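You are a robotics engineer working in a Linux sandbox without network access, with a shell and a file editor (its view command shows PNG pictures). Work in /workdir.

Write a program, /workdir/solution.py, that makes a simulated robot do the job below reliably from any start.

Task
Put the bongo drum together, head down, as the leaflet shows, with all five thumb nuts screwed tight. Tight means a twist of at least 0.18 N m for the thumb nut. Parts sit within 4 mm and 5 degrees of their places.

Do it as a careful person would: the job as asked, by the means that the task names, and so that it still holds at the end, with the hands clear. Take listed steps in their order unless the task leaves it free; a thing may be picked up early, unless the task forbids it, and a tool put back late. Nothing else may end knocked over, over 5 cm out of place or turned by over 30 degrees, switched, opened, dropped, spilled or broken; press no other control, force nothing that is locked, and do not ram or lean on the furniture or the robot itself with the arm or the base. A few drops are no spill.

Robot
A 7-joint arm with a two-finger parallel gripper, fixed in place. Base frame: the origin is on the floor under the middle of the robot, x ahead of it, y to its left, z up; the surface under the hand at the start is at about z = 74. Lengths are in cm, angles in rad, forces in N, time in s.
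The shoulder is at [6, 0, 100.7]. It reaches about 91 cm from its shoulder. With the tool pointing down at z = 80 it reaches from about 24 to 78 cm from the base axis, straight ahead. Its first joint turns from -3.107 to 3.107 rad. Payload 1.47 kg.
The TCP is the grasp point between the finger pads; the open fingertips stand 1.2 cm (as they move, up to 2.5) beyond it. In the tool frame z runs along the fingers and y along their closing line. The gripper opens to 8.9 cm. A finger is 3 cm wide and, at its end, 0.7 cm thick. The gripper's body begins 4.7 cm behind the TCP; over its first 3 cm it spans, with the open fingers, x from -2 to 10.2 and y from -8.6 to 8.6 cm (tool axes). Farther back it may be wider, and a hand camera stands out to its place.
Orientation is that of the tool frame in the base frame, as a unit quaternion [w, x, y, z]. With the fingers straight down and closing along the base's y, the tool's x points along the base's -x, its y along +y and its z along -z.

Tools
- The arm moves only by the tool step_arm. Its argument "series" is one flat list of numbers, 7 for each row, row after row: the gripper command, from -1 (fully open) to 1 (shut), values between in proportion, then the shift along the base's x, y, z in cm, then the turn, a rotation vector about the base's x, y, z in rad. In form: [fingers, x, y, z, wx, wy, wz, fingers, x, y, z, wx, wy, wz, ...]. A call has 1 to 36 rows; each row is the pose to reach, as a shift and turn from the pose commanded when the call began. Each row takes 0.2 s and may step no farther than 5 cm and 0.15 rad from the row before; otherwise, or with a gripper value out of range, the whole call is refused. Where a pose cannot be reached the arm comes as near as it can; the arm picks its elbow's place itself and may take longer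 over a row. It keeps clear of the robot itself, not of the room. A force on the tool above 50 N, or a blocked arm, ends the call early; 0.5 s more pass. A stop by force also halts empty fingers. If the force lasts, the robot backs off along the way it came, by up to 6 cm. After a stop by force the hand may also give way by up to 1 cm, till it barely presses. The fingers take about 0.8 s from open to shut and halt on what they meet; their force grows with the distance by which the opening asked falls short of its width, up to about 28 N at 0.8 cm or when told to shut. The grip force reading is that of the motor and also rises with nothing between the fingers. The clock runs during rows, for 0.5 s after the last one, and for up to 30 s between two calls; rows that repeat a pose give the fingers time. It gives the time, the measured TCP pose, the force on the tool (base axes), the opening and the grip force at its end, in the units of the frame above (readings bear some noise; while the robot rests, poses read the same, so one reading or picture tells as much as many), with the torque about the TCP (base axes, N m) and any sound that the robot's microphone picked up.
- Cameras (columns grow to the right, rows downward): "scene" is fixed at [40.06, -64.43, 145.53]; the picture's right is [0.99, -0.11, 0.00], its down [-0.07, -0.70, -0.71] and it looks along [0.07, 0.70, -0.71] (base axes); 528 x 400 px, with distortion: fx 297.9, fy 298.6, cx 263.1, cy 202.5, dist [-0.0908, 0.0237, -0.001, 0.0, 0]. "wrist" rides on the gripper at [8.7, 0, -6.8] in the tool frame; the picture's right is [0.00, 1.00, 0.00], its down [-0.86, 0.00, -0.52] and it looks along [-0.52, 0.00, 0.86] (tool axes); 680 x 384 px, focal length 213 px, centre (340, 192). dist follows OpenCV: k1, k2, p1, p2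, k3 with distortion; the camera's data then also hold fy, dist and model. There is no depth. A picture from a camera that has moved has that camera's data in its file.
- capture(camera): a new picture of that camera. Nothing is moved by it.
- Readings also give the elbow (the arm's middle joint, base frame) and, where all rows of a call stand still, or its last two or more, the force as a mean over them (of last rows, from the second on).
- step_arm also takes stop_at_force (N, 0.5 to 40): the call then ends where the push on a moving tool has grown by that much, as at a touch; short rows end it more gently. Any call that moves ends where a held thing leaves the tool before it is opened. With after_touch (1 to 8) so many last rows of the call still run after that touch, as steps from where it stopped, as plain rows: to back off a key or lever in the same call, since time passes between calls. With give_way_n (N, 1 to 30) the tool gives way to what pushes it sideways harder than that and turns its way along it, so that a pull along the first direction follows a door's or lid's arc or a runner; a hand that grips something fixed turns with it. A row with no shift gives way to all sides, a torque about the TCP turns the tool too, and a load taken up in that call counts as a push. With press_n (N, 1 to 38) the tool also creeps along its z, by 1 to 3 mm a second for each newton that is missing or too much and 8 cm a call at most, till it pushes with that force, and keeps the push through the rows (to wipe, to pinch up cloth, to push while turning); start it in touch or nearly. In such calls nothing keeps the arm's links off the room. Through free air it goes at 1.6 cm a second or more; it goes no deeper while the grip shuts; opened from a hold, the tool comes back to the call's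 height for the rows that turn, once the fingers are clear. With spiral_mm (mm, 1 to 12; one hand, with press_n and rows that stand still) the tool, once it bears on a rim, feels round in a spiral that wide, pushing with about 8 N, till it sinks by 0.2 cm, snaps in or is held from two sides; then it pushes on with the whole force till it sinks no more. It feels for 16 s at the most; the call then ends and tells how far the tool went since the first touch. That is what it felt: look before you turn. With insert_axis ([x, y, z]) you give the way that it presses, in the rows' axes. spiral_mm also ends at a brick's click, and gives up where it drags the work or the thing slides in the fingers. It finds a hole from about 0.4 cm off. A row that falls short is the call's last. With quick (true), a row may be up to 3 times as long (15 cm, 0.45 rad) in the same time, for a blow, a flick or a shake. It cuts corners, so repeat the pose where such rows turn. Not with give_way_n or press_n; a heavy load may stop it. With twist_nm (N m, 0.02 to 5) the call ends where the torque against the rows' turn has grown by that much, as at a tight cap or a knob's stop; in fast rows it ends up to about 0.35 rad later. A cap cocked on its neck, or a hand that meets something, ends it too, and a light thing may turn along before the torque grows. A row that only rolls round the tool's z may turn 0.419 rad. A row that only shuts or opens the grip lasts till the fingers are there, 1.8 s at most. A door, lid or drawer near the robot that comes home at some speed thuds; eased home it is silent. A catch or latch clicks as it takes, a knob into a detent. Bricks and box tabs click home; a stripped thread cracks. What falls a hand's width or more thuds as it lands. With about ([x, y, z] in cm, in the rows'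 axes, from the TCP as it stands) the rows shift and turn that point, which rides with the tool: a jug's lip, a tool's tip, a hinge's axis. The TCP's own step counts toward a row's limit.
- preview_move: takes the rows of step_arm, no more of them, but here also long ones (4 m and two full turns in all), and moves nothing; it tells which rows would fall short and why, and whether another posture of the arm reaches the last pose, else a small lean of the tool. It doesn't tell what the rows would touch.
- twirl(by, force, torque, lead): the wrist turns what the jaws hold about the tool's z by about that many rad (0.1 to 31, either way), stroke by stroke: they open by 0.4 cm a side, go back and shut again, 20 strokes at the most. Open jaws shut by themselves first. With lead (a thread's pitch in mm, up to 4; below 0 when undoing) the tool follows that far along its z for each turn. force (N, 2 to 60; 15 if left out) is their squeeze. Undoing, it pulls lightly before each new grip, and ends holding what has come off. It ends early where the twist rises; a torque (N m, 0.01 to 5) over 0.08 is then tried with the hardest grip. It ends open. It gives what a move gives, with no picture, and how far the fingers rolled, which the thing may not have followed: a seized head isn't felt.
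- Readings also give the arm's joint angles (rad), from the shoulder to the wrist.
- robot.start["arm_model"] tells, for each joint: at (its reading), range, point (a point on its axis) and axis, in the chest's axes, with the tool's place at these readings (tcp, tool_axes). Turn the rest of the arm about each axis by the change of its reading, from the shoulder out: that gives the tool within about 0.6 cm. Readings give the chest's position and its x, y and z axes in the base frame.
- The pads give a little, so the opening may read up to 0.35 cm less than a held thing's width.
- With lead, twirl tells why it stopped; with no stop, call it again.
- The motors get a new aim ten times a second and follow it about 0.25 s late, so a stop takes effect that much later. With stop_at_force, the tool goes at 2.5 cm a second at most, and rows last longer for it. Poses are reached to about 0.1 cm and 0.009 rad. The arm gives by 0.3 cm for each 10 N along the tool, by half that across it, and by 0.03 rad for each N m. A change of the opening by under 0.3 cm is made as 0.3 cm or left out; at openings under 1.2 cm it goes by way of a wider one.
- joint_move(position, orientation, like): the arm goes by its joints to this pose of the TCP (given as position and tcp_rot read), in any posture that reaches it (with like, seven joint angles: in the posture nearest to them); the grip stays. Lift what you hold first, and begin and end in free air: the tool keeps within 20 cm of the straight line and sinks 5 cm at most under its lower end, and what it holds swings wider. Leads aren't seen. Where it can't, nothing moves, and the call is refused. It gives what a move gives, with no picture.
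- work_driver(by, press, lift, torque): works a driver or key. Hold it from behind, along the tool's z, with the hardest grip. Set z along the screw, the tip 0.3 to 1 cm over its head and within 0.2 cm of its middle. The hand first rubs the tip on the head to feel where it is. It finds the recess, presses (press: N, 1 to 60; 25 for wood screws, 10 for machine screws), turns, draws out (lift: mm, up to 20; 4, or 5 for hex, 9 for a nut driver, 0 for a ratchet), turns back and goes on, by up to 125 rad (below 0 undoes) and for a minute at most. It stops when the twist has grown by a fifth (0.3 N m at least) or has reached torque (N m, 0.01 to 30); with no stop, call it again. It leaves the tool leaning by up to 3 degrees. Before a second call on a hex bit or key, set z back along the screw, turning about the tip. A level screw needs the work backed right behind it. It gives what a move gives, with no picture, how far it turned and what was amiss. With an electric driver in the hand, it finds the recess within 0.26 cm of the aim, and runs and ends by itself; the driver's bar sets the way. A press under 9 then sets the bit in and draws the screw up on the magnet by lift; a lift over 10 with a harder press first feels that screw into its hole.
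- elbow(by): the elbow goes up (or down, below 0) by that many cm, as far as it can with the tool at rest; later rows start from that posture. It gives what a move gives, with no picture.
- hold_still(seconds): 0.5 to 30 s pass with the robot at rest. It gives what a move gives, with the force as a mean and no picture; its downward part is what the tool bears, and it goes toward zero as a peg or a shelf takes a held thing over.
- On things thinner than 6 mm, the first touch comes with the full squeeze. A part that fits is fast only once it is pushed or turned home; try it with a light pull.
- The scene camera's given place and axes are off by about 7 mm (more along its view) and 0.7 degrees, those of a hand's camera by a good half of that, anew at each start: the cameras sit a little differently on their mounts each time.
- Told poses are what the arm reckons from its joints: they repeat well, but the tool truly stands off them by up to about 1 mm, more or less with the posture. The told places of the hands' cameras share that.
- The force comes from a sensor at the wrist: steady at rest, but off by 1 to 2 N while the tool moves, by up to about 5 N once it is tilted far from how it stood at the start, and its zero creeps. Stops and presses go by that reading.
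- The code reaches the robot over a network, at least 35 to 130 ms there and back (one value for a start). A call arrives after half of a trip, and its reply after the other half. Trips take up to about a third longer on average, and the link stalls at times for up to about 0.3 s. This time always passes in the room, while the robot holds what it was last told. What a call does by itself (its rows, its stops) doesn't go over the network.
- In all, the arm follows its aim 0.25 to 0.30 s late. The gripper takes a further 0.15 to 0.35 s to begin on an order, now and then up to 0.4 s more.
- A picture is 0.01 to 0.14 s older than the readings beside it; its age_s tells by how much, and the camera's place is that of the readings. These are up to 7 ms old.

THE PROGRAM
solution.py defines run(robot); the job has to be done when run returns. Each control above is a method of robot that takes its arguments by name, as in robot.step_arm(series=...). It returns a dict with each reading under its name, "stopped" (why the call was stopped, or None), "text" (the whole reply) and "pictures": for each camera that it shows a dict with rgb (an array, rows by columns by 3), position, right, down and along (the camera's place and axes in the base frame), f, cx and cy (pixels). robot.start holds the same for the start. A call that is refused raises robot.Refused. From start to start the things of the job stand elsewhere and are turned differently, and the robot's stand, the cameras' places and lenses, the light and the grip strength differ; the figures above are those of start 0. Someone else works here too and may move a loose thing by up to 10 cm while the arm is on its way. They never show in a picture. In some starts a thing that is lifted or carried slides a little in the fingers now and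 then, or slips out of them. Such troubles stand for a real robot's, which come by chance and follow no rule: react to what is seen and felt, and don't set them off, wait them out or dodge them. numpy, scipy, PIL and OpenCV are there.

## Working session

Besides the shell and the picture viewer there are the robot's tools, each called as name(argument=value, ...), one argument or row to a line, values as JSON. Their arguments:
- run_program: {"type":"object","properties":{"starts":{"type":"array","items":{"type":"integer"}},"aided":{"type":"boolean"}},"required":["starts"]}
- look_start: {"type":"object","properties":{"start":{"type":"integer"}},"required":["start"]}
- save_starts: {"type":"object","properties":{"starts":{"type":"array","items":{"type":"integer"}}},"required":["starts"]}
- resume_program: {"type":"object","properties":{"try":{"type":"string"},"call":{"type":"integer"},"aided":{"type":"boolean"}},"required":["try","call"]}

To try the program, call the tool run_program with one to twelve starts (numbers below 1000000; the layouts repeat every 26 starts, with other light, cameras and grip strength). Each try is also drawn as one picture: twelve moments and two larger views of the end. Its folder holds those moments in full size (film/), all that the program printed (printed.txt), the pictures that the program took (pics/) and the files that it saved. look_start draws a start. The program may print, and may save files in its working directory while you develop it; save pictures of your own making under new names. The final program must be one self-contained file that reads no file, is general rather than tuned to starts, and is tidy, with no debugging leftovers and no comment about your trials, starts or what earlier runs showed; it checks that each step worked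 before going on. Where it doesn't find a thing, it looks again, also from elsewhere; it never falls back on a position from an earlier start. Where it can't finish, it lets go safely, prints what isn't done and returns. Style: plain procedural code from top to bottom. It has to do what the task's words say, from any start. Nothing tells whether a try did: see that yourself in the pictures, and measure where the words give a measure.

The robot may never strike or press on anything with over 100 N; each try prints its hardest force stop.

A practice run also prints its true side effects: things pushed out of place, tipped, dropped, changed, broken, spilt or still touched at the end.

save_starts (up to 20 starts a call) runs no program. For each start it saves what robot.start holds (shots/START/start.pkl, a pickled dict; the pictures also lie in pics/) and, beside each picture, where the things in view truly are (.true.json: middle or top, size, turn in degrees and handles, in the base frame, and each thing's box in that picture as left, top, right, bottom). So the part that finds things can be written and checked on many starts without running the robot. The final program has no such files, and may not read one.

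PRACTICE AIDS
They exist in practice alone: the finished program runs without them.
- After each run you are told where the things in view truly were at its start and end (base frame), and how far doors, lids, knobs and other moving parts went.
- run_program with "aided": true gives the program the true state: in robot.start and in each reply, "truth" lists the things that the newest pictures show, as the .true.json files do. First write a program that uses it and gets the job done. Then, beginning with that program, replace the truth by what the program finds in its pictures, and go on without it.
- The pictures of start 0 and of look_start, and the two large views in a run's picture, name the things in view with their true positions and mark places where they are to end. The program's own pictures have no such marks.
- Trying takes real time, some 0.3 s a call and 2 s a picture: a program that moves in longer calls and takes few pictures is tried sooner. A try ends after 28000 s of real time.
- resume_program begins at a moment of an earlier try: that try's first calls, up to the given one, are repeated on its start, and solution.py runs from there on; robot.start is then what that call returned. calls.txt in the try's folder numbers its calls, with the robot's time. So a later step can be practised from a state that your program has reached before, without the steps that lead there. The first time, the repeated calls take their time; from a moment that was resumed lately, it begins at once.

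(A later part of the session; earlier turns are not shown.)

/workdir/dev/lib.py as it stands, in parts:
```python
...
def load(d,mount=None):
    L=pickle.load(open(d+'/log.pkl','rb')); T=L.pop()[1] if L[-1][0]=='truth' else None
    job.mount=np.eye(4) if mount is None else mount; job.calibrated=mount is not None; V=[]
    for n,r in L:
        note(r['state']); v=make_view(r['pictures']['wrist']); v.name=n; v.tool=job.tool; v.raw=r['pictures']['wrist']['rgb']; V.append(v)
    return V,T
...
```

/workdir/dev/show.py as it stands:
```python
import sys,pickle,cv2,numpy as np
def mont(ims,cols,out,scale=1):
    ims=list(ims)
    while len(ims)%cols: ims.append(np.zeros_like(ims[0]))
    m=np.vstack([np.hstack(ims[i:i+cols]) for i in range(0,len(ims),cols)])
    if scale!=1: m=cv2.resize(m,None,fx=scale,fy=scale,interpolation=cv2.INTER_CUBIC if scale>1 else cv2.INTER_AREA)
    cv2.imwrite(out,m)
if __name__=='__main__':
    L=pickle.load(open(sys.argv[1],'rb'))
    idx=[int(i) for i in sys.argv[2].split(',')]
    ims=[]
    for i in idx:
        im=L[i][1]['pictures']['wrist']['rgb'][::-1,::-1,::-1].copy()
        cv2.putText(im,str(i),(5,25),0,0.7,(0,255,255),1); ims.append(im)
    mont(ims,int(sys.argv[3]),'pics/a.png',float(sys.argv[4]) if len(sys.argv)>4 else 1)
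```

```bash
cd /workdir && cat src/70_work.py dev/hook.py
```

```text
# ---------------------------------------------------------------- handling

def feel_down(goal, force=4.0):
    """Goes gently to a pose below, or till something is touched. Gives the height left over."""
    move(goal, pace=0.5, stop_at_force=force)
    return job.tool[2, 3] - goal[2, 3]


def close_on(part):
    """Comes down on a part and shuts the fingers on it."""
    grip, above = plan_grip(part)
    grip = np.linalg.inv(part.pose) @ grip
    thickness, opening = GRIPS[part.kind][2], GRIPS[part.kind][4]
    rise()
    set_fingers(opening)
    job.doubtful = part.pose[:3, 3]
    travel(above)
    if part.kind not in SMALL:
        confirm(part)
    travel(shifted(part.pose @ grip, z=4.0))
    confirm(part)
    move(shifted(part.pose @ grip, z=3.0))
    if feel_down(part.pose @ grip) > 0.3:
        raise Trouble(f"the fingers met something over the {part.kind}")
    set_fingers(0)
    if not thickness - 0.4 < job.width < thickness + 0.6:
        set_fingers(opening)
        raise Trouble(f"the fingers missed the {part.kind}")
    job.held, job.hold, part.width = part, np.linalg.inv(job.tool) @ part.pose, job.width
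    job.loose = [other for other in job.loose if other is not part]
    if part.kind in SMALL:
        job.hold[1, 3] = 0


def check_hold():
    """Measures how the held part sits in the fingers. Gives the view of what lies beyond it."""
    part, view = job.held, look()
    part.pose = job.tool @ job.hold
    play = (0.3, 0.01, 0.03, 0.003, 0.03, 0.003) if part.kind in SMALL else (0.3, 0.1, 0.3, 0.05, 0.05, 0.05)
    fit([part], [view], play, pivot=job.tool @ pose((0, 0, 2)), reaches=(8, 6, 4, 3, 2, 1.5, 1.5))
    job.hold = np.linalg.inv(job.tool) @ part.pose
    blank_part(view, part)
    return view


def tool_for(where):
    """The tool pose that brings the held part to a pose."""
    return where @ np.linalg.inv(job.hold)


def take(part):
    close_on(part)
    part.taken_from = part.pose
    move(shifted(job.tool, z=4.0), pace=1.5)
    check_hold()


def let_go():
    part, job.held = job.held, None
    set_fingers(GRIPS[part.kind][2] + 1.2)


def carry_over(where):
    """Carries the held part, over the studs' height, to above a pose."""
    height = BENCH + STUD_TIP + 1.3
    up = shifted(job.tool, z=max(height - (job.tool @ job.hold)[2, 3], 0))
    travel(up if within_reach(up) is None else within_reach(up), pace=3.0)
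    goal = tool_for(shifted(where, z=height - where[2, 3]))
    travel(goal if within_reach(goal) is None else within_reach(goal), pace=3.0, about=job.hold[:3, 3])


def set_down(where):
    """Puts the held part on the bench."""
    part = job.held
    carry_over(where)
    check_hold()
    move(tool_for(shifted(where, z=4.0)), stop_at_force=5)
    if feel_down(tool_for(shifted(where, z=-0.3)), 3.0) > 0.9:
        raise Trouble(f"something lies where the {part.kind} was to be put down")
    part.pose = pose((*(job.tool @ job.hold)[:2, 3], BENCH), (0, 0, np.arctan2(where[1, 0], where[0, 0])))
    job.loose.append(part)
    let_go()
    rise()


def free_spot(part):
    """A clear place on the bench, in easy reach, to which the held small part can be brought."""
    for spot in sorted(job.spots, key=lambda spot: abs(range_of(spot) - 48)
                       + 0.2 * np.linalg.norm(spot - part.pose[:3, 3])):
        if clearance(np.array([spot]), everything()) > 3.5:
            tools = [tool_for(pose(spot, (0, 0, angle))) for angle in np.arange(0, 2 * np.pi, 0.26)]
            plan = choose(tools, GRIPS[part.kind][4], everything(), 4.0)
            if plan:
                return plan[0] @ job.hold
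    raise Trouble(f"there's no clear place for the {part.kind}")


def fetch(kind):
    """Takes a loose part. A small one that only the leaning hand reaches is first put nearer."""
    part = next_loose(kind)
    take(part)
    if kind in SMALL and job.hold[2, 2] > -np.cos(0.07):
        set_down(free_spot(part))
        take(part)
    return part


def pull_hoop_near():
    """Slides the hoop by its nearest lug, as far as the upright hand needs to reach every stud."""
    lugs = placed(job.hoop.pose, [(*lug, 0) for lug in LUGS])
    if max(range_of(lug) for lug in lugs) < STUD_REACH:
        return
    outline = placed(job.hoop.pose, np.vstack([rim(9.4, 0), fivefold(rim(0.9, 0, at=LUG))])[:, :3])
    inward = bearing_of(job.hoop.pose[:3, 3]) + np.pi
    pulls = [distance * heading(inward + angle)
             for distance in np.arange(0.5, 16, 0.25) for angle in np.arange(-0.6, 0.61, 0.15)]
    pulls = [pull for pull in pulls if max(range_of(lug + pull) for lug in lugs) < STUD_REACH - 0.3]
    pull = min(pulls, key=lambda pull: np.linalg.norm(pull) - min(clearance(outline + pull, job.loose), 1))
    close_on(job.hoop)
    move(shifted(job.tool, *pull), pace=0.4, stop_at_force=20)
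    move_drum(job.tool @ job.hold)
    let_go()
    measure_drum()


def height_over(seat):
    """How far the held part is above a seat."""
    return (job.tool @ job.hold - job.hoop.pose @ seat)[2, 3]


def line_up(seat, height, play=0.02):
    """Looks at the held part and the drum, then brings the part to a height straight over its seat."""
    if not fit_drum([check_hold()], play, (4, 3, 2, 1.5, 1.5)):
        raise Trouble("the drum isn't where it was")
    move(tool_for(shifted(job.hoop.pose @ seat, z=height)))


def lower_onto(seat, leeway):
    """Lowers the held part till it bears on its seat. Where it lands too high, aims anew, then feels round."""
    for miss in range(4):
        feel_down(tool_for(shifted(job.hoop.pose @ seat, z=-leeway)), 3.0 + miss)
        if height_over(seat) > leeway and miss > 0:
            run_rows([np.zeros(6)] * 2, press_n=8, spiral_mm=2 + miss, insert_axis=[0, 0, -1])
            feel_down(shifted(job.tool, z=-height_over(seat) - leeway), 5.0)
        if height_over(seat) < leeway:
            return
        move(shifted(job.tool, z=0.6))
        line_up(seat, height_over(seat), play=0.2)
    raise Trouble(f"the {job.held.kind} doesn't go onto its seat")


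def leave(seat):
    """Lets go of the held part, which is now a part of the drum."""
    part = job.held
    part.seat, part.pose, part.edges = seat, job.hoop.pose @ seat, SEATED_EDGES[part.kind]
    job.fitted.append(part)
    let_go()


def check_seated(part, views):
    """Measures a fitted part, which has to sit level and close to its place."""
    play = (0.1, 0.1, 0.1, 0, 0, 0) if part.kind in SMALL else (0.3, 0.3, 0.3, 0.05, 0.05, 0.05)
    fit([part], views, play)
    part.seat = np.linalg.inv(job.hoop.pose) @ part.pose
    miss = np.linalg.norm((part.seat - seat_of(part.kind, part.lug))[:3, 3])
    return miss < 0.35 and part.seat[2, 2] > np.cos(0.06) and agreement(part.edges, part.pose, views)[0] > 0.3


# ---------------------------------------------------------------- the steps

def fit_big_part(kind):
    pull_hoop_near()
    part = fetch(kind)
    seat = plan_seating(part, seat_of(kind))
    carry_over(job.hoop.pose @ seat)
    line_up(seat, STUD_TIP + 0.9 - SEAT[kind])
    if kind == "ring":
        line_up(seat, STUD_TIP + 0.4 - SEAT[kind])
    else:
        if feel_down(tool_for(shifted(job.hoop.pose @ seat, z=3.0))) > 0.5:
            raise Trouble(f"the {kind} met something on its way down")
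        line_up(seat, 2.4)
    lower_onto(seat, 0.3)
    leave(seat)
    move(shifted(job.tool, z=max(OVER - job.tool[2, 3], 4.0)), pace=2.0)
    if not check_seated(part, measure_drum()):
        print(f"the {kind} doesn't sit right")


def put_on_stud(kind, lug, height, leeway):
    part = fetch(kind)
    part.lug = lug
    seat = plan_seating(part, seat_of(kind, lug))
    carry_over(job.hoop.pose @ seat)
    line_up(seat, STUD_TIP + 0.4 - SEAT[kind])
    seat = shifted(seat, z=height - SEAT[kind])
    lower_onto(seat, leeway)
    return part, seat


def fit_spacer(lug):
    part, seat = put_on_stud("spacer", lug, SEAT["spacer"], 0.3)
    leave(seat)
    move(shifted(job.tool, z=OVER - job.tool[2, 3]), pace=3.0)
    if not check_seated(part, [look()]):
        print("the spacer doesn't sit right")


def screw_tight(nut):
    """Turns the nut between the fingers till the twist has risen to TIGHT."""
    for _ in range(4):
        reply = note(job.robot.twirl(by=31, force=15, torque=TIGHT, lead=THREAD_LEAD))
        if reply["stopped"]:
            break
    nut.seat = seat_of("nut", nut.lug)
    move_drum(job.hoop.pose)
    set_fingers(GRIPS["nut"][4])
    move(shifted(job.tool, z=OVER - job.tool[2, 3]), pace=3.0)
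    if not check_seated(nut, [look()]):
        print("the nut doesn't sit right")
    return reply["fingers rolled"]


def fit_nut(lug):
    part, seat = put_on_stud("nut", lug, THREAD_TOP, 0.4)
    part.seat, part.pose, part.edges = seat, job.hoop.pose @ seat, SEATED_EDGES["nut"]
    job.fitted.append(part)
    job.held = None
    screw_tight(part)


def retighten(lug):
    nut = [part for part in job.fitted if part.lug == lug][-1]
    grip = hand_down(placed(job.hoop.pose, (*LUGS[lug], SEAT["nut"] + 0.4 + fingertip(2.7))), 0)
    grip = hand_down(grip[:3, 3], bearing_of(grip[:3, 3]) - np.pi)
    rise()
    set_fingers(GRIPS["nut"][4])
    travel(shifted(grip, z=3.0))
    if not fit_drum([look()], 0.1, (4, 3, 2, 1.5, 1.5)):
        raise Trouble("the drum isn't where it was")
    grip[:2, 3] = placed(job.hoop.pose, (*LUGS[lug], 0))[:2]
    move(shifted(grip, z=2.0))
    if feel_down(grip) > 0.3:
        raise Trouble("the fingers met something over the nut")
    screw_tight(nut)


def recover():
    """After a mishap: frees the hand, and takes stock of the parts and the drum anew."""
    if job.held is job.hoop:
        let_go()
    if job.held:
        set_down(job.held.taken_from)
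    if job.hoop:
        set_fingers(max(job.width, 2.0))
        views = views_round(job.tool[:3, 3] if job.dropped else job.doubtful, 4)
        renew_loose(views + measure_drum())
        job.dropped = None


def attempt(step, *arguments):
    """Does a step, with a few fresh starts if need be. Tells whether it's done."""
    for mishaps in range(6):
        try:
            if mishaps:
                recover()
            step(*arguments)
            return True
        except (Trouble, job.robot.Refused) as trouble:
            print("Trouble:", trouble)
    return False


def begin(robot):
    job.__dict__.clear()
    job.robot, job.grip, job.mount, job.calibrated = robot, -1.0, np.eye(4), False
    job.hoop, job.held, job.dropped, job.doubtful, job.fitted, job.loose = None, None, None, None, [], []
    note(robot.start)


def run(robot):
    begin(robot)
    steps = [("finding the parts", survey)]
    steps += [(f"fitting the {kind}", fit_big_part, kind) for kind in ("head", "shell", "ring")]
    steps += [(f"fitting spacer {lug + 1}", fit_spacer, lug) for lug in range(5)]
    steps += [(f"fitting nut {lug + 1}", fit_nut, lug) for lug in (0, 2, 4, 1, 3)]
    steps += [(f"checking nut {lug + 1}", retighten, lug) for lug in (0, 2, 4, 1, 3)]
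    while steps and attempt(*steps[0][1:]):
        steps.pop(0)
    if steps:
        print("Not done:", ", ".join(step[0] for step in steps))
    rise()


# ================= DEV HOOK (not part of the final program)
import pickle,traceback,time,sys
np.set_printoptions(suppress=True,linewidth=220,precision=2)
_f=open('out.txt','w'); _LOG=[]; _n=[0]; _truth=[]
def _p(*a): print(*a,file=_f,flush=True)
def _v(M): return np.r_[M[:3,3],np.degrees(turn_between(np.eye(4),M))]
def _where():
    return '>'.join(f.name for f in traceback.extract_stack() if f.filename==traceback.extract_stack()[-1].filename and not f.name.startswith('_') and f.name not in('run','<module>','call','run_rows','attempt','<lambda>'))[-30:]
class _R:
    def __init__(s,r): s.r=r; s.start=r.start; s.Refused=r.Refused
    def __getattr__(s,name):
        def call(**k):
            _n[0]+=1
            try: r=getattr(s.r,name)(**k)
            except s.r.Refused as e: _p(_n[0],name,'REFUSED',e,np.round(k.get('like',[]),2)); raise
            if name=='capture':
                _LOG.append(dict(n=_n[0],where=_where(),pic=dict(r['pictures'][k['camera']],rgb=cv2.imencode('.jpg',r['pictures'][k['camera']]['rgb'],[cv2.IMWRITE_JPEG_QUALITY,98,cv2.IMWRITE_JPEG_SAMPLING_FACTOR,cv2.IMWRITE_JPEG_SAMPLING_FACTOR_444])[1]),state={a:b for a,b in job.reply.items() if a not in('pictures','truth')},truth=r.get('truth'),mount=job.mount,
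                     parts=[(p.kind,p.pose) for p in (everything() if job.hoop else [])],held=(job.held.kind,job.hold) if job.held else None,fits=[],fitted=[(p.kind,p.lug,p.seat) for p in job.fitted]))
                _p(_n[0],'PIC',len(_LOG)-1,_where())
            elif name!='preview_move':
                known={'stopped','t','position','tcp_rot','wrist_force','ft_torque','gripper_width','grip_force','joint angles','elbow','chest position','chest axes','pictures','text','truth','mean force',"joints allow a turn about the tool's z of"}
                _p(_n[0],name[:5],_where()[-26:],{a:b for a,b in k.items() if a not in('series','position','orientation','like')} or '','t',r['t'],r['position'],'F',r['wrist_force'],'T',r['ft_torque'],'w',r['gripper_width'],'q',np.round(r['joint angles'],2).tolist(),(r['stopped'] or '').replace("the force on the tool changed by as much as was asked; the commanded pose now lies on the row's line, as far along as the tool got",'TOUCH')[:200 if name=='twirl' else 140],*(('TEXT',r['text'][-400:]) if k.get('spiral_mm') else ()),{a:b for a,b in r.items() if a not in known and not a.startswith('stopped')} or '')
            return r
        return call
_fit=fit
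def fit(parts,views,*a,**k):
    old=[p.pose for p in parts]; out=_fit(parts,views,*a,**k)
    for p,o in list(zip(parts,old))[:4 if k.get('calibrate') else 1]:
        _p('      fit',getattr(p,'kind',''),len(views),'at',p.pose[:3,3],'tilt',np.degrees(p.pose[:2,2]),'d',(p.pose-o)[:3,3],np.degrees(turn_between(o,p.pose)),'agree',np.round(agreement(p.edges,p.pose,views),2),
           *(('hold',(np.linalg.inv(job.tool)@p.pose)[:3,3]) if p is job.held else ()))
        if _LOG: _LOG[-1]['fits'].append((getattr(p,'kind',''),p.pose,p.edges))
    if k.get('calibrate'): _p('      mount',_v(job.mount),[p.kind[0:2] for p in parts])
    return out
_tt=time.time()
_Tinit=Trouble.__init__
def _ti(s,*a): _Tinit(s,*a); _p('TROUBLE',*a,_where()); print('TROUBLE',_n[0],*a)
Trouble.__init__=_ti
def _save(tag):
    S={k:v for k,v in job.__dict__.items() if k not in('robot','reply')}
    for p in everything(): p.__dict__.pop('seen',None)
    pickle.dump(S,open(f'state{_n[0]}.pkl','wb')); _p('=====',tag,'after call',_n[0],'real',int(time.time()-_tt))
for _name in('fit_big_part','fit_spacer','fit_nut','retighten'):
    def _w(f,name):
        def _g(*a): _save((name,)+a); return f(*a)
        return _g
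    globals()[_name]=_w(globals()[_name],_name)
_run=run
def run(robot):
    try: (globals().get('_main') or _run)(_R(robot))
    except Exception: print(traceback.format_exc()[-700:])
    finally:
        pickle.dump(_LOG,open('log.pkl','wb'))
def _resume(robot,path,call):
    begin(robot); S=pickle.loads(path); S.pop('tool'); job.__dict__.update(S); _n[0]=call
```

```bash
cd /workdir; ls dev runs; cat dev/lg dev/pics.py dev/held.py dev/q.py
```

```text
dev:
C.pkl
D.pkl
OUT.pkl
base.py
c6.npy
cal.py
cal6.py
close.py
gather.py
geo.py
hand.py
held.py
hook.py
lay.py
lg
lib.py
meas.py
meas2.py
pics.py
q.py
rz.py
show.py
t1.py
t10.py
t11.py
t12.py
t13.py
t2.py
t3.py
t4.py
t5.py
t6.py
t7.py
t8.py
t9.py
x1.py
x2.py

runs:
002_start1
004_start21
005_start6
006_start10
007_start0
007_start1
007_start2
007_start3
007_start4
007_start5
008_start24
009_start13
009_start19
009_start24
009_start5
009_start7
009_start8
010_start4
011_start5
012_start5
013_start1
013_start11
013_start13
013_start15
013_start16
013_start19
013_start4
013_start7
013_start8
013_start9
014_start8
#!/bin/bash
# lg RUN FROM TO : compact log between calls
awk -v a=$2 -v b=$3 '/^[0-9]+ /{n=$1} n>=a&&n<=b' /workdir/runs/$1/out.txt | sed -E 's/ T \[[^]]*\]//; s/step_ //; s/ +/ /g; s/\[ /[/g; s/ \]/]/g; s/\{.stop_at_force.: ([0-9.]*)\}/<\1N>/; s/; the commanded pose is now the measured one//' | cut -c1-${4:-210}
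from lib import *
def loadrun(d):
    L=pickle.load(open(d+'/log.pkl','rb'))
    for e in L: e['pic']['rgb']=cv2.imdecode(e['pic']['rgb'],1)
    return L
def view_of(e,mount=None):
    job.mount=e['mount'] if mount is None else mount; job.calibrated=True; note(e['state']); v=make_view(e['pic']); v.raw=e['pic']['rgb']; v.tool=job.tool; return v
if __name__=='__main__':
    L=loadrun(sys.argv[1]); ims=[]; sc=float(sys.argv[4]); crop=[int(x) for x in sys.argv[5].split(',')] if len(sys.argv)>5 else (0,680,0,384)
    for i in map(int,sys.argv[2].split(',')):
        e=L[i]; v=view_of(e,L[-1]['mount']); im=draw(v,[SimpleNamespace(pose=p,edges=E) for k,p,E in e['fits']],sc,mask=len(sys.argv)>6)[::-1,::-1]
        im=im[int(crop[2]*sc):int(crop[3]*sc),int(crop[0]*sc):int(crop[1]*sc)][::-1,::-1].copy(); cv2.putText(im,str(i),(5,25),0,0.7,(0,255,255),2); ims.append(im)
    mont(ims,int(sys.argv[3]),'pics/a.png')
from lib import *
H={'head':0.95,'shell':6.25,'ring':0.9,'spacer':0.45,'nut':0.75}
thr=float(sys.argv[1])
for d in sys.argv[2:]:
    L=pickle.load(open(d+'/log.pkl','rb')); print(d)
    for i,e in enumerate(L):
        if not(e['held'] and e['fits'] and e['truth']): continue
        k,P,_=e['fits'][-1 if e['fits'][-1][0]==e['held'][0] else 0]; note(e['state']); c=placed(P,(0,0,H[k]))
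        T=[t for t in e['truth'] if t['name']==NAME[k]]
        if not T: print(i,k,'not in truth'); continue
        t=min(T,key=lambda t:np.linalg.norm(t['centre']-c)); inv=np.linalg.inv(job.tool)
        err=inv[:3,:3]@(c-t['centre']); tilt=np.degrees(np.arccos(P[2,2]))
        if k=='ring': err[:2]=0
        if np.linalg.norm(err)>thr or abs(tilt-t['tilt'])>1.5 or t['tilt']>1: print('  ',i,e['n'],k,e['where'][-26:-16],'w',job.width,'true hold',placed(inv,t['centre']).round(2),'tilt',t['tilt'],'| err',err.round(2),'tilt',tilt.round(1))
from lib import *
job.robot=SimpleNamespace(start=pickle.load(open('shots/%d/start.pkl'%(int(sys.argv[1].split('start')[1])%26),'rb')))
L=pickle.load(open(sys.argv[1]+'/log.pkl','rb'))
for i in range(int(sys.argv[2]),min(len(L),int(sys.argv[3]))):
    e=L[i]; note(e['state']); a=posture(job.tool)
    print(i,e['n'],e['where'][-22:],job.tool[:3,3].round(0),'r',range_of(job.tool[:3,3]).round(0),np.round(e['state']['joint angles'],2),e['state']['elbow'],'plan',None if a is None else a.round(2))
```

```bash
cd /workdir && grep -n "=====\|TROUBLE\|thud" runs/013_start9/out.txt | cut -c1-200; dev/lg 013_start9 325 345 260; ls runs/013_start9; cat runs/013_start9/printed.txt
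```

```text
54:===== ('fit_big_part', 'head') after call 45 real 86
93:===== ('fit_big_part', 'shell') after call 74 real 135
133:===== ('fit_big_part', 'ring') after call 104 real 179
239:===== ('fit_spacer', 0) after call 188 real 359
262:===== ('fit_spacer', 1) after call 205 real 384
285:===== ('fit_spacer', 2) after call 222 real 409
308:===== ('fit_spacer', 3) after call 239 real 434
348:===== ('fit_spacer', 4) after call 262 real 598
385:===== ('fit_nut', 0) after call 285 real 647
411:===== ('fit_nut', 2) after call 305 real 1034
452:339 twirl fit_nut>screw_tight {'by': 31, 'force': 15, 'torque': 0.26, 'lead': 1.25} t 740.0 [14.46, 55.23, 91.95] F [0.7, -0.4, -0.1] T [0.05, 0.12, -0.01] w 4.21 q3 0.19  {'heard': 'thud', 'finge
459:===== ('fit_nut', 4) after call 344 real 1435
520:===== ('fit_nut', 1) after call 388 real 1939
582:===== ('fit_nut', 3) after call 433 real 2384
692:===== ('retighten', 0) after call 522 real 2881
698:TROUBLE the drum isn't where it was retighten
719:===== ('retighten', 0) after call 545 real 2904
731:===== ('retighten', 2) after call 554 real 2946
744:===== ('retighten', 4) after call 564 real 2997
756:===== ('retighten', 1) after call 573 real 3036
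768:===== ('retighten', 3) after call 582 real 3074
325 >take>close_on>set_fingers t 660.0 [38.65, 33.67, 95.96] F [0.7, -0.8, 0.2] w 4.37 q3 0.038 
326 >take>close_on>travel>move t 661.3 [38.58, 33.74, 95.95] F [0.9, -0.8, -0.3] w 4.37 q3 0.037 
327 >take>close_on>travel>move t 662.9 [38.56, 33.66, 80.76] F [0.4, -0.4, -0.3] w 4.37 q3 0.049 
328 PIC 99 tch>take>close_on>confirm>look
 fit nut 1 at [38.69 33.79 74.] tilt [-0. -0.] d [0.12 0.12 0.] [0. -0. 0.] agree [0.87 78.]
329 d>fetch>take>close_on>move t 664.0 [38.78, 33.8, 79.77] F [0.3, -0.7, -0.1] w 4.37 q3 0.049 
330 ke>close_on>feel_down>move <4.0N> t 666.2 [38.61, 33.82, 76.68] F [0.7, -0.6, -0.1] w 4.37 q3 0.047 
331 >take>close_on>set_fingers t 667.6 [38.61, 33.81, 76.68] F [0.6, -0.6, 0.1] w 2.81 q3 0.047 
332 ut_on_stud>fetch>take>move t 669.1 [38.68, 33.8, 80.71] F [0.4, -0.6, -0.3] w 2.81 q3 0.056 
333 PIC 100 tud>fetch>take>check_hold>look
 fit nut 1 at [38.66 33.77 78.04] tilt [0.61 0.69] d [-0.05 -0.05 0.01] [-0.69 0.61 -0.] agree [0.88 60.] hold [-0.04 -0. 2.67]
334 tud>carry_over>travel>move t 671.1 [38.59, 33.75, 94.79] F [1.2, -0.5, -0.5] w 2.81 q3 0.073 
335 tud>carry_over>travel>move t 674.1 [14.44, 55.24, 94.75] F [1.0, -0.8, -0.7] w 2.81 q3 0.319 
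336 PIC 101 n_stud>line_up>check_hold>look
 fit nut 1 at [14.46 55.29 92.08] tilt [0.08 -0.23] d [0.02 0.03 -0.] [-0.11 0.06 -0.] agree [0.81 61.] hold [-0.01 0.01 2.67]
 fit hoop 1 at [24.25 51.4 74.] tilt [-0. -0.] d [0.06 0.03 0.] [-0. 0. 0.34] agree [0.71 421.]
337 t>put_on_stud>line_up>move t 675.3 [14.67, 55.15, 93.9] F [0.6, -0.6, -0.1] w 2.81 q3 0.318 
338 >lower_onto>feel_down>move <3.0N> t 676.9 [14.49, 55.12, 92.37] F [-0.1, -0.5, 0.2] w 2.76 q3 0.319 stopped in row 5: TOUCH 
339 twirl fit_nut>screw_tight {'by': 31, 'force': 15, 'torque': 0.26, 'lead': 1.25} t 740.0 [14.46, 55.23, 91.95] F [0.7, -0.4, -0.1] w 4.21 q3 0.19 {'heard': 'thud', 'fingers rolled': 18.326, 'strokes': 7}
340 twirl fit_nut>screw_tight {'by': 31, 'force': 15, 'torque': 0.26, 'lead': 1.25} t 801.6 [14.46, 55.16, 91.7] F [0.3, -0.6, 0.0] w 3.89 q3 0.211 {'fingers rolled': 15.708, 'strokes': 6}
341 twirl fit_nut>screw_tight {'by': 31, 'force': 15, 'torque': 0.26, 'lead': 1.25} t 836.6 [14.45, 55.27, 91.6] F [0.8, -0.6, 0.1] w 3.89 q3 0.627 the twist at the wrist rose to the torque asked for {'fingers rolled': 4.311, 'strokes': 4}
342 ut>screw_tight>set_fingers t 837.7 [14.45, 55.27, 91.6] F [0.6, -0.6, -0.1] w 4.39 q3 0.627 
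343 fit_nut>screw_tight>move t 838.9 [14.37, 55.21, 96.09] F [0.5, -0.4, 0.1] w 4.39 q3 0.644 
344 PIC 102 fit_nut>screw_tight>look
 fit nut 1 at [14.45 55.17 88.92] tilt [-0. -0.] d [-0.11 -0.01 0.02] [-0. -0. -0.] agree [0.71 50.]
===== ('fit_nut', 4) after call 344 real 1435
345 >take>close_on>set_fingers t 840.0 [14.38, 55.21, 96.06] F [0.9, -0.5, 0.1] w 4.39 q3 0.644 
calls.txt
film
film.png
log.pkl
out.txt
pics
printed.txt
solution.py
state104.pkl
state188.pkl
state205.pkl
state222.pkl
state239.pkl
state262.pkl
state285.pkl
state305.pkl
state344.pkl
state388.pkl
state433.pkl
state45.pkl
state522.pkl
state545.pkl
state554.pkl
state564.pkl
state573.pkl
state582.pkl
state74.pkl
the nut doesn't sit right
TROUBLE 526 the drum isn't where it was
Trouble: the drum isn't where it was
```

```bash
cd /workdir && cat dev/lib.py; grep -n "TROUBLE" runs/013_start16/out.txt | cut -c1-200
```

```text
import glob,pickle,sys,time
sys.path.insert(0,'/workdir/dev')
exec(''.join(open(f).read() for f in sorted(glob.glob('/workdir/src/*.py'))))
from show import mont
job.held=None
np.set_printoptions(suppress=True,linewidth=200,precision=3)
RUNS=['runs/009_start%d'%s for s in (24,5,7,8,13,19)]+['runs/007_start0','runs/007_start4']
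NAME={'hoop':'drum hoop','head':'drum head','shell':'drum shell','ring':'bottom ring','spacer':'lug spacer','nut':'thumb nut'}
def load(d,mount=None):
    L=pickle.load(open(d+'/log.pkl','rb')); T=L.pop()[1] if L[-1][0]=='truth' else None
    job.mount=np.eye(4) if mount is None else mount; job.calibrated=mount is not None; V=[]
    for n,r in L:
        note(r['state']); v=make_view(r['pictures']['wrist']); v.name=n; v.tool=job.tool; v.raw=r['pictures']['wrist']['rgb']; V.append(v)
    return V,T
def draw(v,parts,scale=3,box=None,mask=False):
    im=cv2.resize(v.raw[:,:,::-1],None,fx=scale,fy=scale,interpolation=cv2.INTER_CUBIC); im=(255*(im/255.)**0.75).astype(np.uint8)
    allp=[]
    for p in parts:
        px=outline(v,p.edges,p.pose)[1]; allp.append(px)
        for u in px: cv2.circle(im,tuple(((u+0.5)*scale-0.5).round().astype(int)),1 if scale>2 else 0,(0,255,0),-1)
    if mask:
        m=cv2.resize(v.open,None,fx=scale,fy=scale); im[(m>0.2)&(m<0.8)]=(0,0,255)
    if box:
        allp=np.vstack(allp); c=(allp.min(0)+allp.max(0))/2*scale if len(allp) else np.array([340,192])*scale
        im=cv2.getRectSubPix(im,box,(float(round(c[0])),float(round(c[1]))))
    return im[::-1,::-1].copy()
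384:TROUBLE the fingers missed the nut ut_on_stud>fetch>take>close_on
501:TROUBLE the drum isn't where it was retighten
```

```bash
cd /workdir && dev/lg 013_start9 240 325 230; cat > dev/tr.py <<'E'
from lib import *
# tr.py RUN name FROM TO : truth of the things of one name, per picture, printed when changed
L=pickle.load(open(sys.argv[1]+'/log.pkl','rb')); last=set()
for i,e in enumerate(L):
    if not e['truth'] or not int(sys.argv[3])<=e['n']<=int(sys.argv[4]): continue
    now={(t['name'],tuple(np.round(t['centre'],1).tolist()),t['tilt']) for t in e['truth'] if sys.argv[2] in t['name']}
    if now-last: print(i,e['n'],sorted((a[1],a[2]) for a in now-last))
    last|=now
E
python dev/tr.py runs/013_start9 spacer 0 600
```

```text
240 >take>close_on>set_fingers t 367.9 [14.51, 55.18, 96.01] F [0.1, -0.4, 0.4] w 3.75 q3 0.143 
241 >take>close_on>travel>move t 371.9 [57.87, 41.78, 96.1] F [0.4, -0.2, 0.2] w 3.75 q3 0.033 
242 >take>close_on>travel>move t 374.2 [58.13, 41.74, 80.61] F [0.0, -0.7, 0.2] w 3.75 q3 0.049 
243 PIC 82 tch>take>close_on>confirm>look
 fit spacer 1 at [58.02 41.72 74.] tilt [-0. -0.] d [0.05 -0.03 0.] [-0. -0. -0.] agree [0.87 75.]
244 d>fetch>take>close_on>move t 375.4 [57.96, 41.68, 79.58] F [0.4, -0.3, 0.1] w 3.75 q3 0.007 
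245 ke>close_on>feel_down>move <4.0N> t 377.4 [58.06, 41.75, 76.63] F [0.3, -0.3, 0.6] w 3.75 q3 0.017 
246 >take>close_on>set_fingers t 378.7 [58.06, 41.76, 76.73] F [0.4, 0.0, 1.7] w 1.96 q3 0.016 
247 ut_on_stud>fetch>take>move t 380.1 [58.02, 41.77, 80.63] F [0.1, -0.2, 0.1] w 1.96 q3 0.023 
248 PIC 83 tud>fetch>take>check_hold>look
 fit spacer 1 at [58.04 41.72 77.9] tilt [0.4 -0.11] d [0.02 -0.03 -0.] [0.26 0.19 -0.] agree [0.5 53.] hold [-0.05 -0. 2.73]
249 tud>carry_over>travel>move t 382.1 [57.98, 41.72, 94.79] F [0.3, -0.9, -0.3] w 1.96 q3 0.044 
250 tud>carry_over>travel>move t 385.7 [17.64, 43.31, 94.8] F [0.2, -0.3, -0.2] w 1.96 q3 0.257 
251 PIC 84 n_stud>line_up>check_hold>look
 fit spacer 1 at [17.6 43.2 92.07] tilt [0.2 0.44] d [-0.02 -0.05 0.] [-0.41 0.14 -0.] agree [0.53 53.] hold [-0.1 -0. 2.73]
 fit hoop 1 at [24.19 51.31 74.] tilt [-0. -0.] d [0.01 0.03 0.] [-0. 0. -0.08] agree [0.74 274.]
252 r>put_on_stud>line_up>move t 386.9 [17.69, 43.31, 93.98] F [0.4, -0.3, -0.1] w 1.96 q3 0.258 
253 >lower_onto>feel_down>move <3.0N> t 388.2 [17.59, 43.32, 93.28] F [1.0, -0.5, -0.1] w 1.96 q3 0.262 stopped in row 3: TOUCH 
254 ut_on_stud>lower_onto>move t 389.2 [17.58, 43.35, 93.93] F [0.2, -0.7, -0.2] w 1.96 q3 0.262 
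255 PIC 85 r_onto>line_up>check_hold>look
 fit spacer 1 at [17.54 43.25 91.2] tilt [0.33 0.48] d [-0. -0.01 0.] [-0.68 0.23 0.] agree [0.7 54.] hold [-0.12 -0. 2.73]
 fit hoop 1 at [24.2 51.3 74.] tilt [-0. -0.] d [0.01 -0.01 0.] [-0. 0. 0.] agree [0.75 262.]
256 ud>lower_onto>line_up>move t 390.3 [17.65, 43.3, 93.91] F [0.1, -0.7, 0.0] w 1.96 q3 0.262 
257 >lower_onto>feel_down>move <4.0N> t 391.6 [17.62, 43.36, 93.26] F [0.3, -0.4, -0.1] w 1.89 q3 0.267 stopped in row 3: TOUCH 
258 cer>put_on_stud>lower_onto {'press_n': 8, 'spiral_mm': 3, 'insert_axis': [0, 0, -1]} t 410.4 [17.49, 43.51, 90.68] F [-3.2, -5.8, 8.1] w 1.84 q3 0.298 TEXT 73, 7.26]
ft_torque: [-0.05, 0.06, -0.07]
gripper_width: 1.84
grip_force: 28.3
joint angles: [1.016, 0.0, 0.298, 2.227, -0.009, 0.902, 0.059]
elbow: [7.3, 5.11, 130.0]
joints allow a turn about the tool's z of: [2.967, -2.967]
the tool went since the first touch: [-0.1, 0.15, -0.08]
chest position: [-0.01, -0.03, 100.69]
chest axes: [[1.0, 0.0, 0.0001], [0.0, 1.0, 0.0003], [-0.0001, -0.0003, 1.0]] {'the tool went since the first touch': [-0.1, 0.15, -0.08]}
259 >lower_onto>feel_down>move <5.0N> t 411.6 [17.52, 43.5, 90.68] F [0.5, -0.6, 0.7] w 1.84 q3 0.3 stopped in row 2: TOUCH 
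260 r>leave>let_go>set_fingers t 412.8 [17.52, 43.5, 90.68] F [0.3, -0.4, 0.4] w 3.15 q3 0.3 
261 fit_spacer>move t 414.0 [17.5, 43.53, 96.01] F [0.5, -0.8, -0.3] w 3.15 q3 0.302 
262 PIC 86 fit_spacer>look
 fit spacer 1 at [17.51 43.34 88.] tilt [-0. -0.] d [-0.1 0.08 0.] [-0. -0. -0.] agree [0.63 46.]
===== ('fit_spacer', 4) after call 262 real 598
263 >take>close_on>set_fingers t 415.4 [17.5, 43.54, 96.0] F [0.6, -0.8, 0.1] w 3.75 q3 0.302 
264 >take>close_on>travel>move t 417.6 [38.67, 33.65, 95.93] F [0.4, -0.7, 0.0] w 3.75 q3 0.047 
265 >take>close_on>travel>move t 419.2 [38.65, 33.76, 80.63] F [0.4, -0.9, 0.1] w 3.75 q3 0.061 
266 PIC 87 tch>take>close_on>confirm>look
 fit spacer 1 at [38.66 33.7 74.] tilt [-0. -0.] d [0.03 -0.01 0.] [-0. 0. 0.] agree [0.79 75.]
267 d>fetch>take>close_on>move t 420.4 [38.64, 33.62, 79.62] F [0.5, -0.9, 0.0] w 3.75 q3 0.058 
268 ke>close_on>feel_down>move <4.0N> t 422.6 [38.65, 33.78, 76.54] F [0.3, -0.4, -0.2] w 3.75 q3 0.021 
269 >take>close_on>set_fingers t 424.0 [38.65, 33.75, 76.64] F [1.1, -1.2, 2.2] w 1.96 q3 0.021 
270 ut_on_stud>fetch>take>move t 425.4 [38.67, 33.78, 80.6] F [-0.1, -0.5, -0.1] w 1.96 q3 0.028 
271 PIC 88 tud>fetch>take>check_hold>look
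 fit spacer 1 at [38.66 33.71 77.96] tilt [-0.04 -0.71] d [-0. -0.02 -0.] [0.79 -0.12 0.] agree [0.6 54.] hold [-0.07 -0. 2.64]
272 tud>carry_over>travel>move t 427.4 [38.63, 33.79, 94.8] F [0.2, -0.7, 0.3] w 1.96 q3 0.049 
273 tud>carry_over>travel>move t 429.2 [29.84, 42.58, 94.7] F [0.5, -1.2, -0.2] w 1.96 q3 0.176 
274 PIC 89 n_stud>line_up>check_hold>look
 fit spacer 1 at [29.78 42.44 92.06] tilt [0.18 0.19] d [-0.02 -0.06 0.] [-0.5 0.25 0.] agree [0.64 54.] hold [-0.13 0. 2.64]
 fit hoop 1 at [24.24 51.37 74.] tilt [-0. -0.] d [0.05 0.07 0.] [-0. 0. -0.16] agree [0.71 317.]
275 r>put_on_stud>line_up>move t 430.4 [29.95, 42.8, 93.85] F [0.6, -0.4, 0.0] w 1.96 q3 0.178 
276 >lower_onto>feel_down>move <3.0N> t 431.5 [29.95, 42.8, 93.47] F [0.0, -1.1, 0.3] w 1.96 q3 0.18 stopped in row 3: TOUCH 
277 ut_on_stud>lower_onto>move t 432.5 [29.9, 42.73, 94.08] F [0.4, -0.4, -0.2] w 1.96 q3 0.18 
278 PIC 90 r_onto>line_up>check_hold>look
 fit spacer 1 at [29.85 42.62 91.44] tilt [0.65 1.11] d [0.01 0.02 0.] [-0.92 0.47 -0.] agree [0.64 55.] hold [-0.11 0. 2.64]
 fit hoop 1 at [24.23 51.41 74.] tilt [-0. -0.] d [-0.01 0.05 0.] [-0. -0. -0.1] agree [0.71 298.]
279 ud>lower_onto>line_up>move t 433.7 [29.79, 42.74, 94.08] F [0.4, -0.7, -0.1] w 1.96 q3 0.182 
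280 >lower_onto>feel_down>move <4.0N> t 435.0 [29.81, 42.71, 93.37] F [0.5, -0.9, 0.6] w 1.96 q3 0.183 stopped in row 4: TOUCH 
281 cer>put_on_stud>lower_onto {'press_n': 8, 'spiral_mm': 3, 'insert_axis': [0, 0, -1]} t 438.8 [29.72, 42.6, 90.72] F [0.2, -0.8, 0.9] w 1.91 q3 0.185 stopped in row 2: it sank and bears again, or is held from two sides TEXT 5, 
elbow: [10.61, 7.2, 129.19]
joints allow a turn about the tool's z of: [3.142, -2.967]
the tool went since the first touch: [-0.07, -0.11, -2.67]
chest position: [-0.0, -0.01, 100.69]
chest axes: [[1.0, 0.0, 0.0], [0.0, 1.0, 0.0], [0.0, 0.0, 1.0]]
stopped in row 2: it sank and bears again, or is held from two sides {'the tool went since the first touch': [-0.07, -0.11, -2.67]}
282 >lower_onto>feel_down>move <5.0N> t 439.9 [29.75, 42.65, 90.71] F [0.6, -0.8, 0.4] w 1.91 q3 0.187 stopped in row 2: TOUCH 
283 r>leave>let_go>set_fingers t 441.1 [29.75, 42.65, 90.7] F [0.4, -0.7, -0.2] w 3.24 q3 0.187 
284 fit_spacer>move t 442.4 [29.72, 42.68, 96.01] F [0.6, -0.9, -0.3] w 3.24 q3 0.194 
285 PIC 91 fit_spacer>look
 fit spacer 1 at [29.76 42.57 88.03] tilt [-0. -0.] d [-0.04 -0.05 0.03] [0. -0. -0.] agree [0.59 47.]
===== ('fit_nut', 0) after call 285 real 647
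286 >take>close_on>set_fingers t 443.8 [29.72, 42.68, 95.99] F [0.6, -0.7, 0.0] w 4.44 q3 0.194 
287 >take>close_on>travel>move t 445.3 [39.29, 38.24, 96.0] F [0.5, -0.4, -0.2] w 4.44 q3 0.099 
288 >take>close_on>travel>move t 446.9 [39.15, 38.21, 80.7] F [0.5, -0.7, 0.1] w 4.44 q3 0.103 
289 PIC 92 tch>take>close_on>confirm>look
 fit nut 1 at [39.23 38.2 74.] tilt [-0. 0.] d [0.02 -0.05 0.] [0. -0. -0.] agree [0.84 78.]
290 d>fetch>take>close_on>move t 448.1 [39.27, 38.2, 79.8] F [0.8, -0.4, -0.1] w 4.44 q3 0.101 
291 ke>close_on>feel_down>move <4.0N> t 450.3 [39.19, 38.26, 76.69] F [0.2, -0.8, -0.2] w 4.44 q3 0.096 
292 >take>close_on>set_fingers t 452.2 [39.19, 38.26, 76.7] F [0.7, -0.9, 0.0] w 2.6 q3 0.096 
293 ut_on_stud>fetch>take>move t 453.8 [39.19, 38.22, 80.7] F [0.6, -0.6, -0.4] w 2.6 q3 0.11 
294 PIC 93 tud>fetch>take>check_hold>look
 fit nut 1 at [39.18 38.19 78.01] tilt [0.15 0.16] d [-0. -0.01 0.01] [-0.16 0.15 0.] agree [0.86 57.] hold [-0.03 0. 2.69]
295 tud>carry_over>travel>move t 455.8 [39.19, 38.24, 94.8] F [0.4, -0.6, -0.7] w 2.6 q3 0.134 
296 tud>carry_over>travel>move t 457.8 [34.34, 54.01, 94.78] F [0.6, -0.6, -0.8] w 2.6 q3 0.182 
297 PIC 94 n_stud>line_up>check_hold>look
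 fit nut 1 at [34.32 53.96 92.09] tilt [0.39 0.37] d [-0.02 -0.04 0.01] [-0.58 0.3 0.] agree [0.72 57.] hold [-0.08 0.01 2.69]
 fit hoop 1 at [24.19 51.37 74.] tilt [-0. -0.] d [-0.04 -0.04 -0.] [0. -0. 0.02] agree [0.61 406.]
298 t>put_on_stud>line_up>move t 458.9 [34.27, 53.96, 93.88] F [0.6, -0.2, -0.8] w 2.6 q3 0.18 
299 >lower_onto>feel_down>move <3.0N> t 460.5 [34.24, 53.96, 92.43] F [0.6, -0.4, 0.2] w 2.6 q3 0.182 stopped in row 5: TOUCH 
300 twirl fit_nut>screw_tight {'by': 31, 'force': 15, 'torque': 0.26, 'lead': 1.25} t 525.6 [34.18, 53.94, 91.91] F [0.3, -0.3, 0.4] w 3.89 q3 -0.113 {'fingers rolled': 18.675, 'strokes': 7}
301 twirl fit_nut>screw_tight {'by': 31, 'force': 15, 'torque': 0.26, 'lead': 1.25} t 587.5 [34.16, 53.97, 91.5] F [0.5, -0.7, 0.0] w 3.89 q3 -0.061 {'fingers rolled': 15.533, 'strokes': 6}
302 twirl fit_nut>screw_tight {'by': 31, 'force': 15, 'torque': 0.26, 'lead': 1.25} t 622.5 [34.21, 54.05, 91.42] F [1.1, -0.9, 0.4] w 3.89 q3 0.49 the twist at the wrist rose to the torque asked for {'fingers rolled': 3.857, 'str
303 ut>screw_tight>set_fingers t 623.5 [34.21, 54.05, 91.42] F [0.9, -0.9, 0.1] w 4.39 q3 0.49 
304 fit_nut>screw_tight>move t 624.7 [34.17, 54.1, 95.98] F [1.0, -0.6, -0.1] w 4.39 q3 0.501 
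305 PIC 95 fit_nut>screw_tight>look
 fit nut 1 at [34.23 53.98 88.92] tilt [-0. -0.] d [-0.04 0.02 0.02] [-0. -0. 0.] agree [0.74 50.]
===== ('fit_nut', 2) after call 305 real 1034
306 >take>close_on>set_fingers t 626.2 [34.19, 54.09, 95.97] F [0.9, -0.7, -0.2] w 4.39 q3 0.501 
307 >take>close_on>travel>move t 628.2 [29.5, 63.99, 95.95] F [0.4, -0.8, -0.2] w 4.39 q3 0.6 
308 joint e>close_on>travel>swing_to t 629.8 [29.54, 64.09, 96.03] F [0.3, -0.7, 0.0] w 4.39 q3 -0.115 
309 >take>close_on>travel>move t 631.8 [30.85, 67.77, 80.83] F [0.2, -1.4, -0.5] w 4.39 q3 -0.068 
310 PIC 96 tch>take>close_on>confirm>look
 fit nut 1 at [30.92 67.7 74.] tilt [0. 0.] d [0.04 -0.1 0.] [-0. -0. 0.] agree [0.88 77.]
311 d>fetch>take>close_on>move t 632.9 [30.94, 67.68, 79.94] F [0.9, -0.8, -0.3] w 4.39 q3 -0.066 
312 ke>close_on>feel_down>move <4.0N> t 635.2 [30.91, 67.71, 76.85] F [0.7, -0.6, 0.1] w 4.39 q3 -0.059 
313 >take>close_on>set_fingers t 636.6 [30.9, 67.7, 76.83] F [0.9, -0.7, 0.1] w 2.76 q3 -0.059 
314 ut_on_stud>fetch>take>move t 638.0 [30.94, 67.71, 80.81] F [0.5, -0.7, -0.5] w 2.76 q3 -0.056 
315 PIC 97 tud>fetch>take>check_hold>look
 fit nut 1 at [30.99 67.63 77.99] tilt [-0.51 0.51] d [0.05 -0.06 0.01] [-0.51 -0.51 -0.01] agree [0.8 61.] hold [-0.37 -0.01 2.79]
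316 own>carry_over>travel>move t 640.1 [30.19, 65.85, 94.96] F [0.2, -1.0, -0.4] w 2.76 q3 -0.103 
317 own>carry_over>travel>move t 643.7 [38.71, 33.7, 94.9] F [0.8, -0.7, -0.3] w 2.76 q3 -0.394 
318 joint carry_over>travel>swing_to t 645.1 [38.72, 33.76, 94.94] F [0.8, -0.9, -0.6] w 2.76 q3 -0.066 
319 PIC 98 fetch>set_down>check_hold>look
 fit nut 1 at [38.64 33.7 92.14] tilt [1.02 0.92] d [-0.03 -0.03 0.02] [-0.86 1. 0.01] agree [0.78 61.] hold [-0.41 -0. 2.77]
320 n_stud>fetch>set_down>move <5N> t 651.7 [38.61, 33.69, 80.77] F [0.8, -0.7, -0.4] w 2.76 q3 -0.045 
321 ch>set_down>feel_down>move <3.0N> t 654.5 [38.6, 33.69, 76.81] F [0.3, -1.5, 0.5] w 2.76 q3 0.01 stopped in row 10: TOUCH 
322 et_down>let_go>set_fingers t 655.9 [38.62, 33.72, 76.82] F [0.6, -0.8, 0.2] w 3.84 q3 0.01 
323 d>fetch>set_down>rise>move t 657.1 [38.67, 33.75, 80.84] F [0.6, -0.6, 0.1] w 3.84 q3 0.019 
324 >set_down>rise>travel>move t 658.8 [38.65, 33.67, 95.97] F [0.6, -0.7, -0.1] w 3.84 q3 0.038 
325 >take>close_on>set_fingers t 660.0 [38.65, 33.67, 95.96] F [0.7, -0.8, 0.2] w 4.37 q3 0.038 
0 2 [((31.0, 30.9, 74.4), 0), ((38.6, 33.6, 74.4), 0), ((42.7, 60.1, 74.4), 0), ((42.8, 48.8, 74.4), 0), ((58.0, 41.6, 74.4), 0)]
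71 197 [((31.0, 30.8, 78.4), 0)]
72 200 [((34.3, 53.9, 92.5), 1)]
73 205 [((34.3, 53.9, 88.5), 0)]
75 214 [((42.8, 48.7, 78.4), 0)]
76 217 [((24.8, 61.7, 92.4), 0)]
77 222 [((24.8, 61.8, 88.5), 0)]
79 231 [((42.7, 60.0, 78.2), 0)]
80 234 [((14.6, 55.2, 92.6), 1)]
81 239 [((14.6, 55.1, 88.5), 0)]
83 248 [((58.0, 41.7, 78.4), 0)]
84 251 [((17.7, 43.3, 92.6), 0)]
85 255 [((17.6, 43.3, 91.7), 1)]
86 262 [((14.6, 55.2, 88.5), 0), ((17.6, 43.3, 88.5), 0), ((24.9, 61.8, 88.5), 0), ((34.3, 54.0, 88.5), 0)]
88 271 [((38.6, 33.7, 78.4), 0)]
89 274 [((29.9, 42.5, 92.5), 0)]
90 278 [((29.9, 42.6, 91.9), 2)]
91 285 [((29.8, 42.6, 88.5), 0)]
96 310 [((14.5, 55.1, 88.5), 0), ((34.2, 54.1, 88.5), 0)]
102 344 [((29.8, 42.7, 88.5), 0), ((49.0, 52.1, 74.4), 0)]
118 433 [((17.7, 43.4, 88.5), 0), ((34.3, 54.1, 88.5), 0)]
147 522 [((14.2, 55.4, 88.5), 0), ((16.8, 43.5, 88.5), 0), ((28.9, 42.3, 88.5), 0), ((33.8, 53.5, 88.5), 0)]
163 582 [((33.9, 53.5, 88.5), 0)]
165 591 [((16.9, 43.5, 88.5), 0), ((29.0, 42.3, 88.5), 0)]
```

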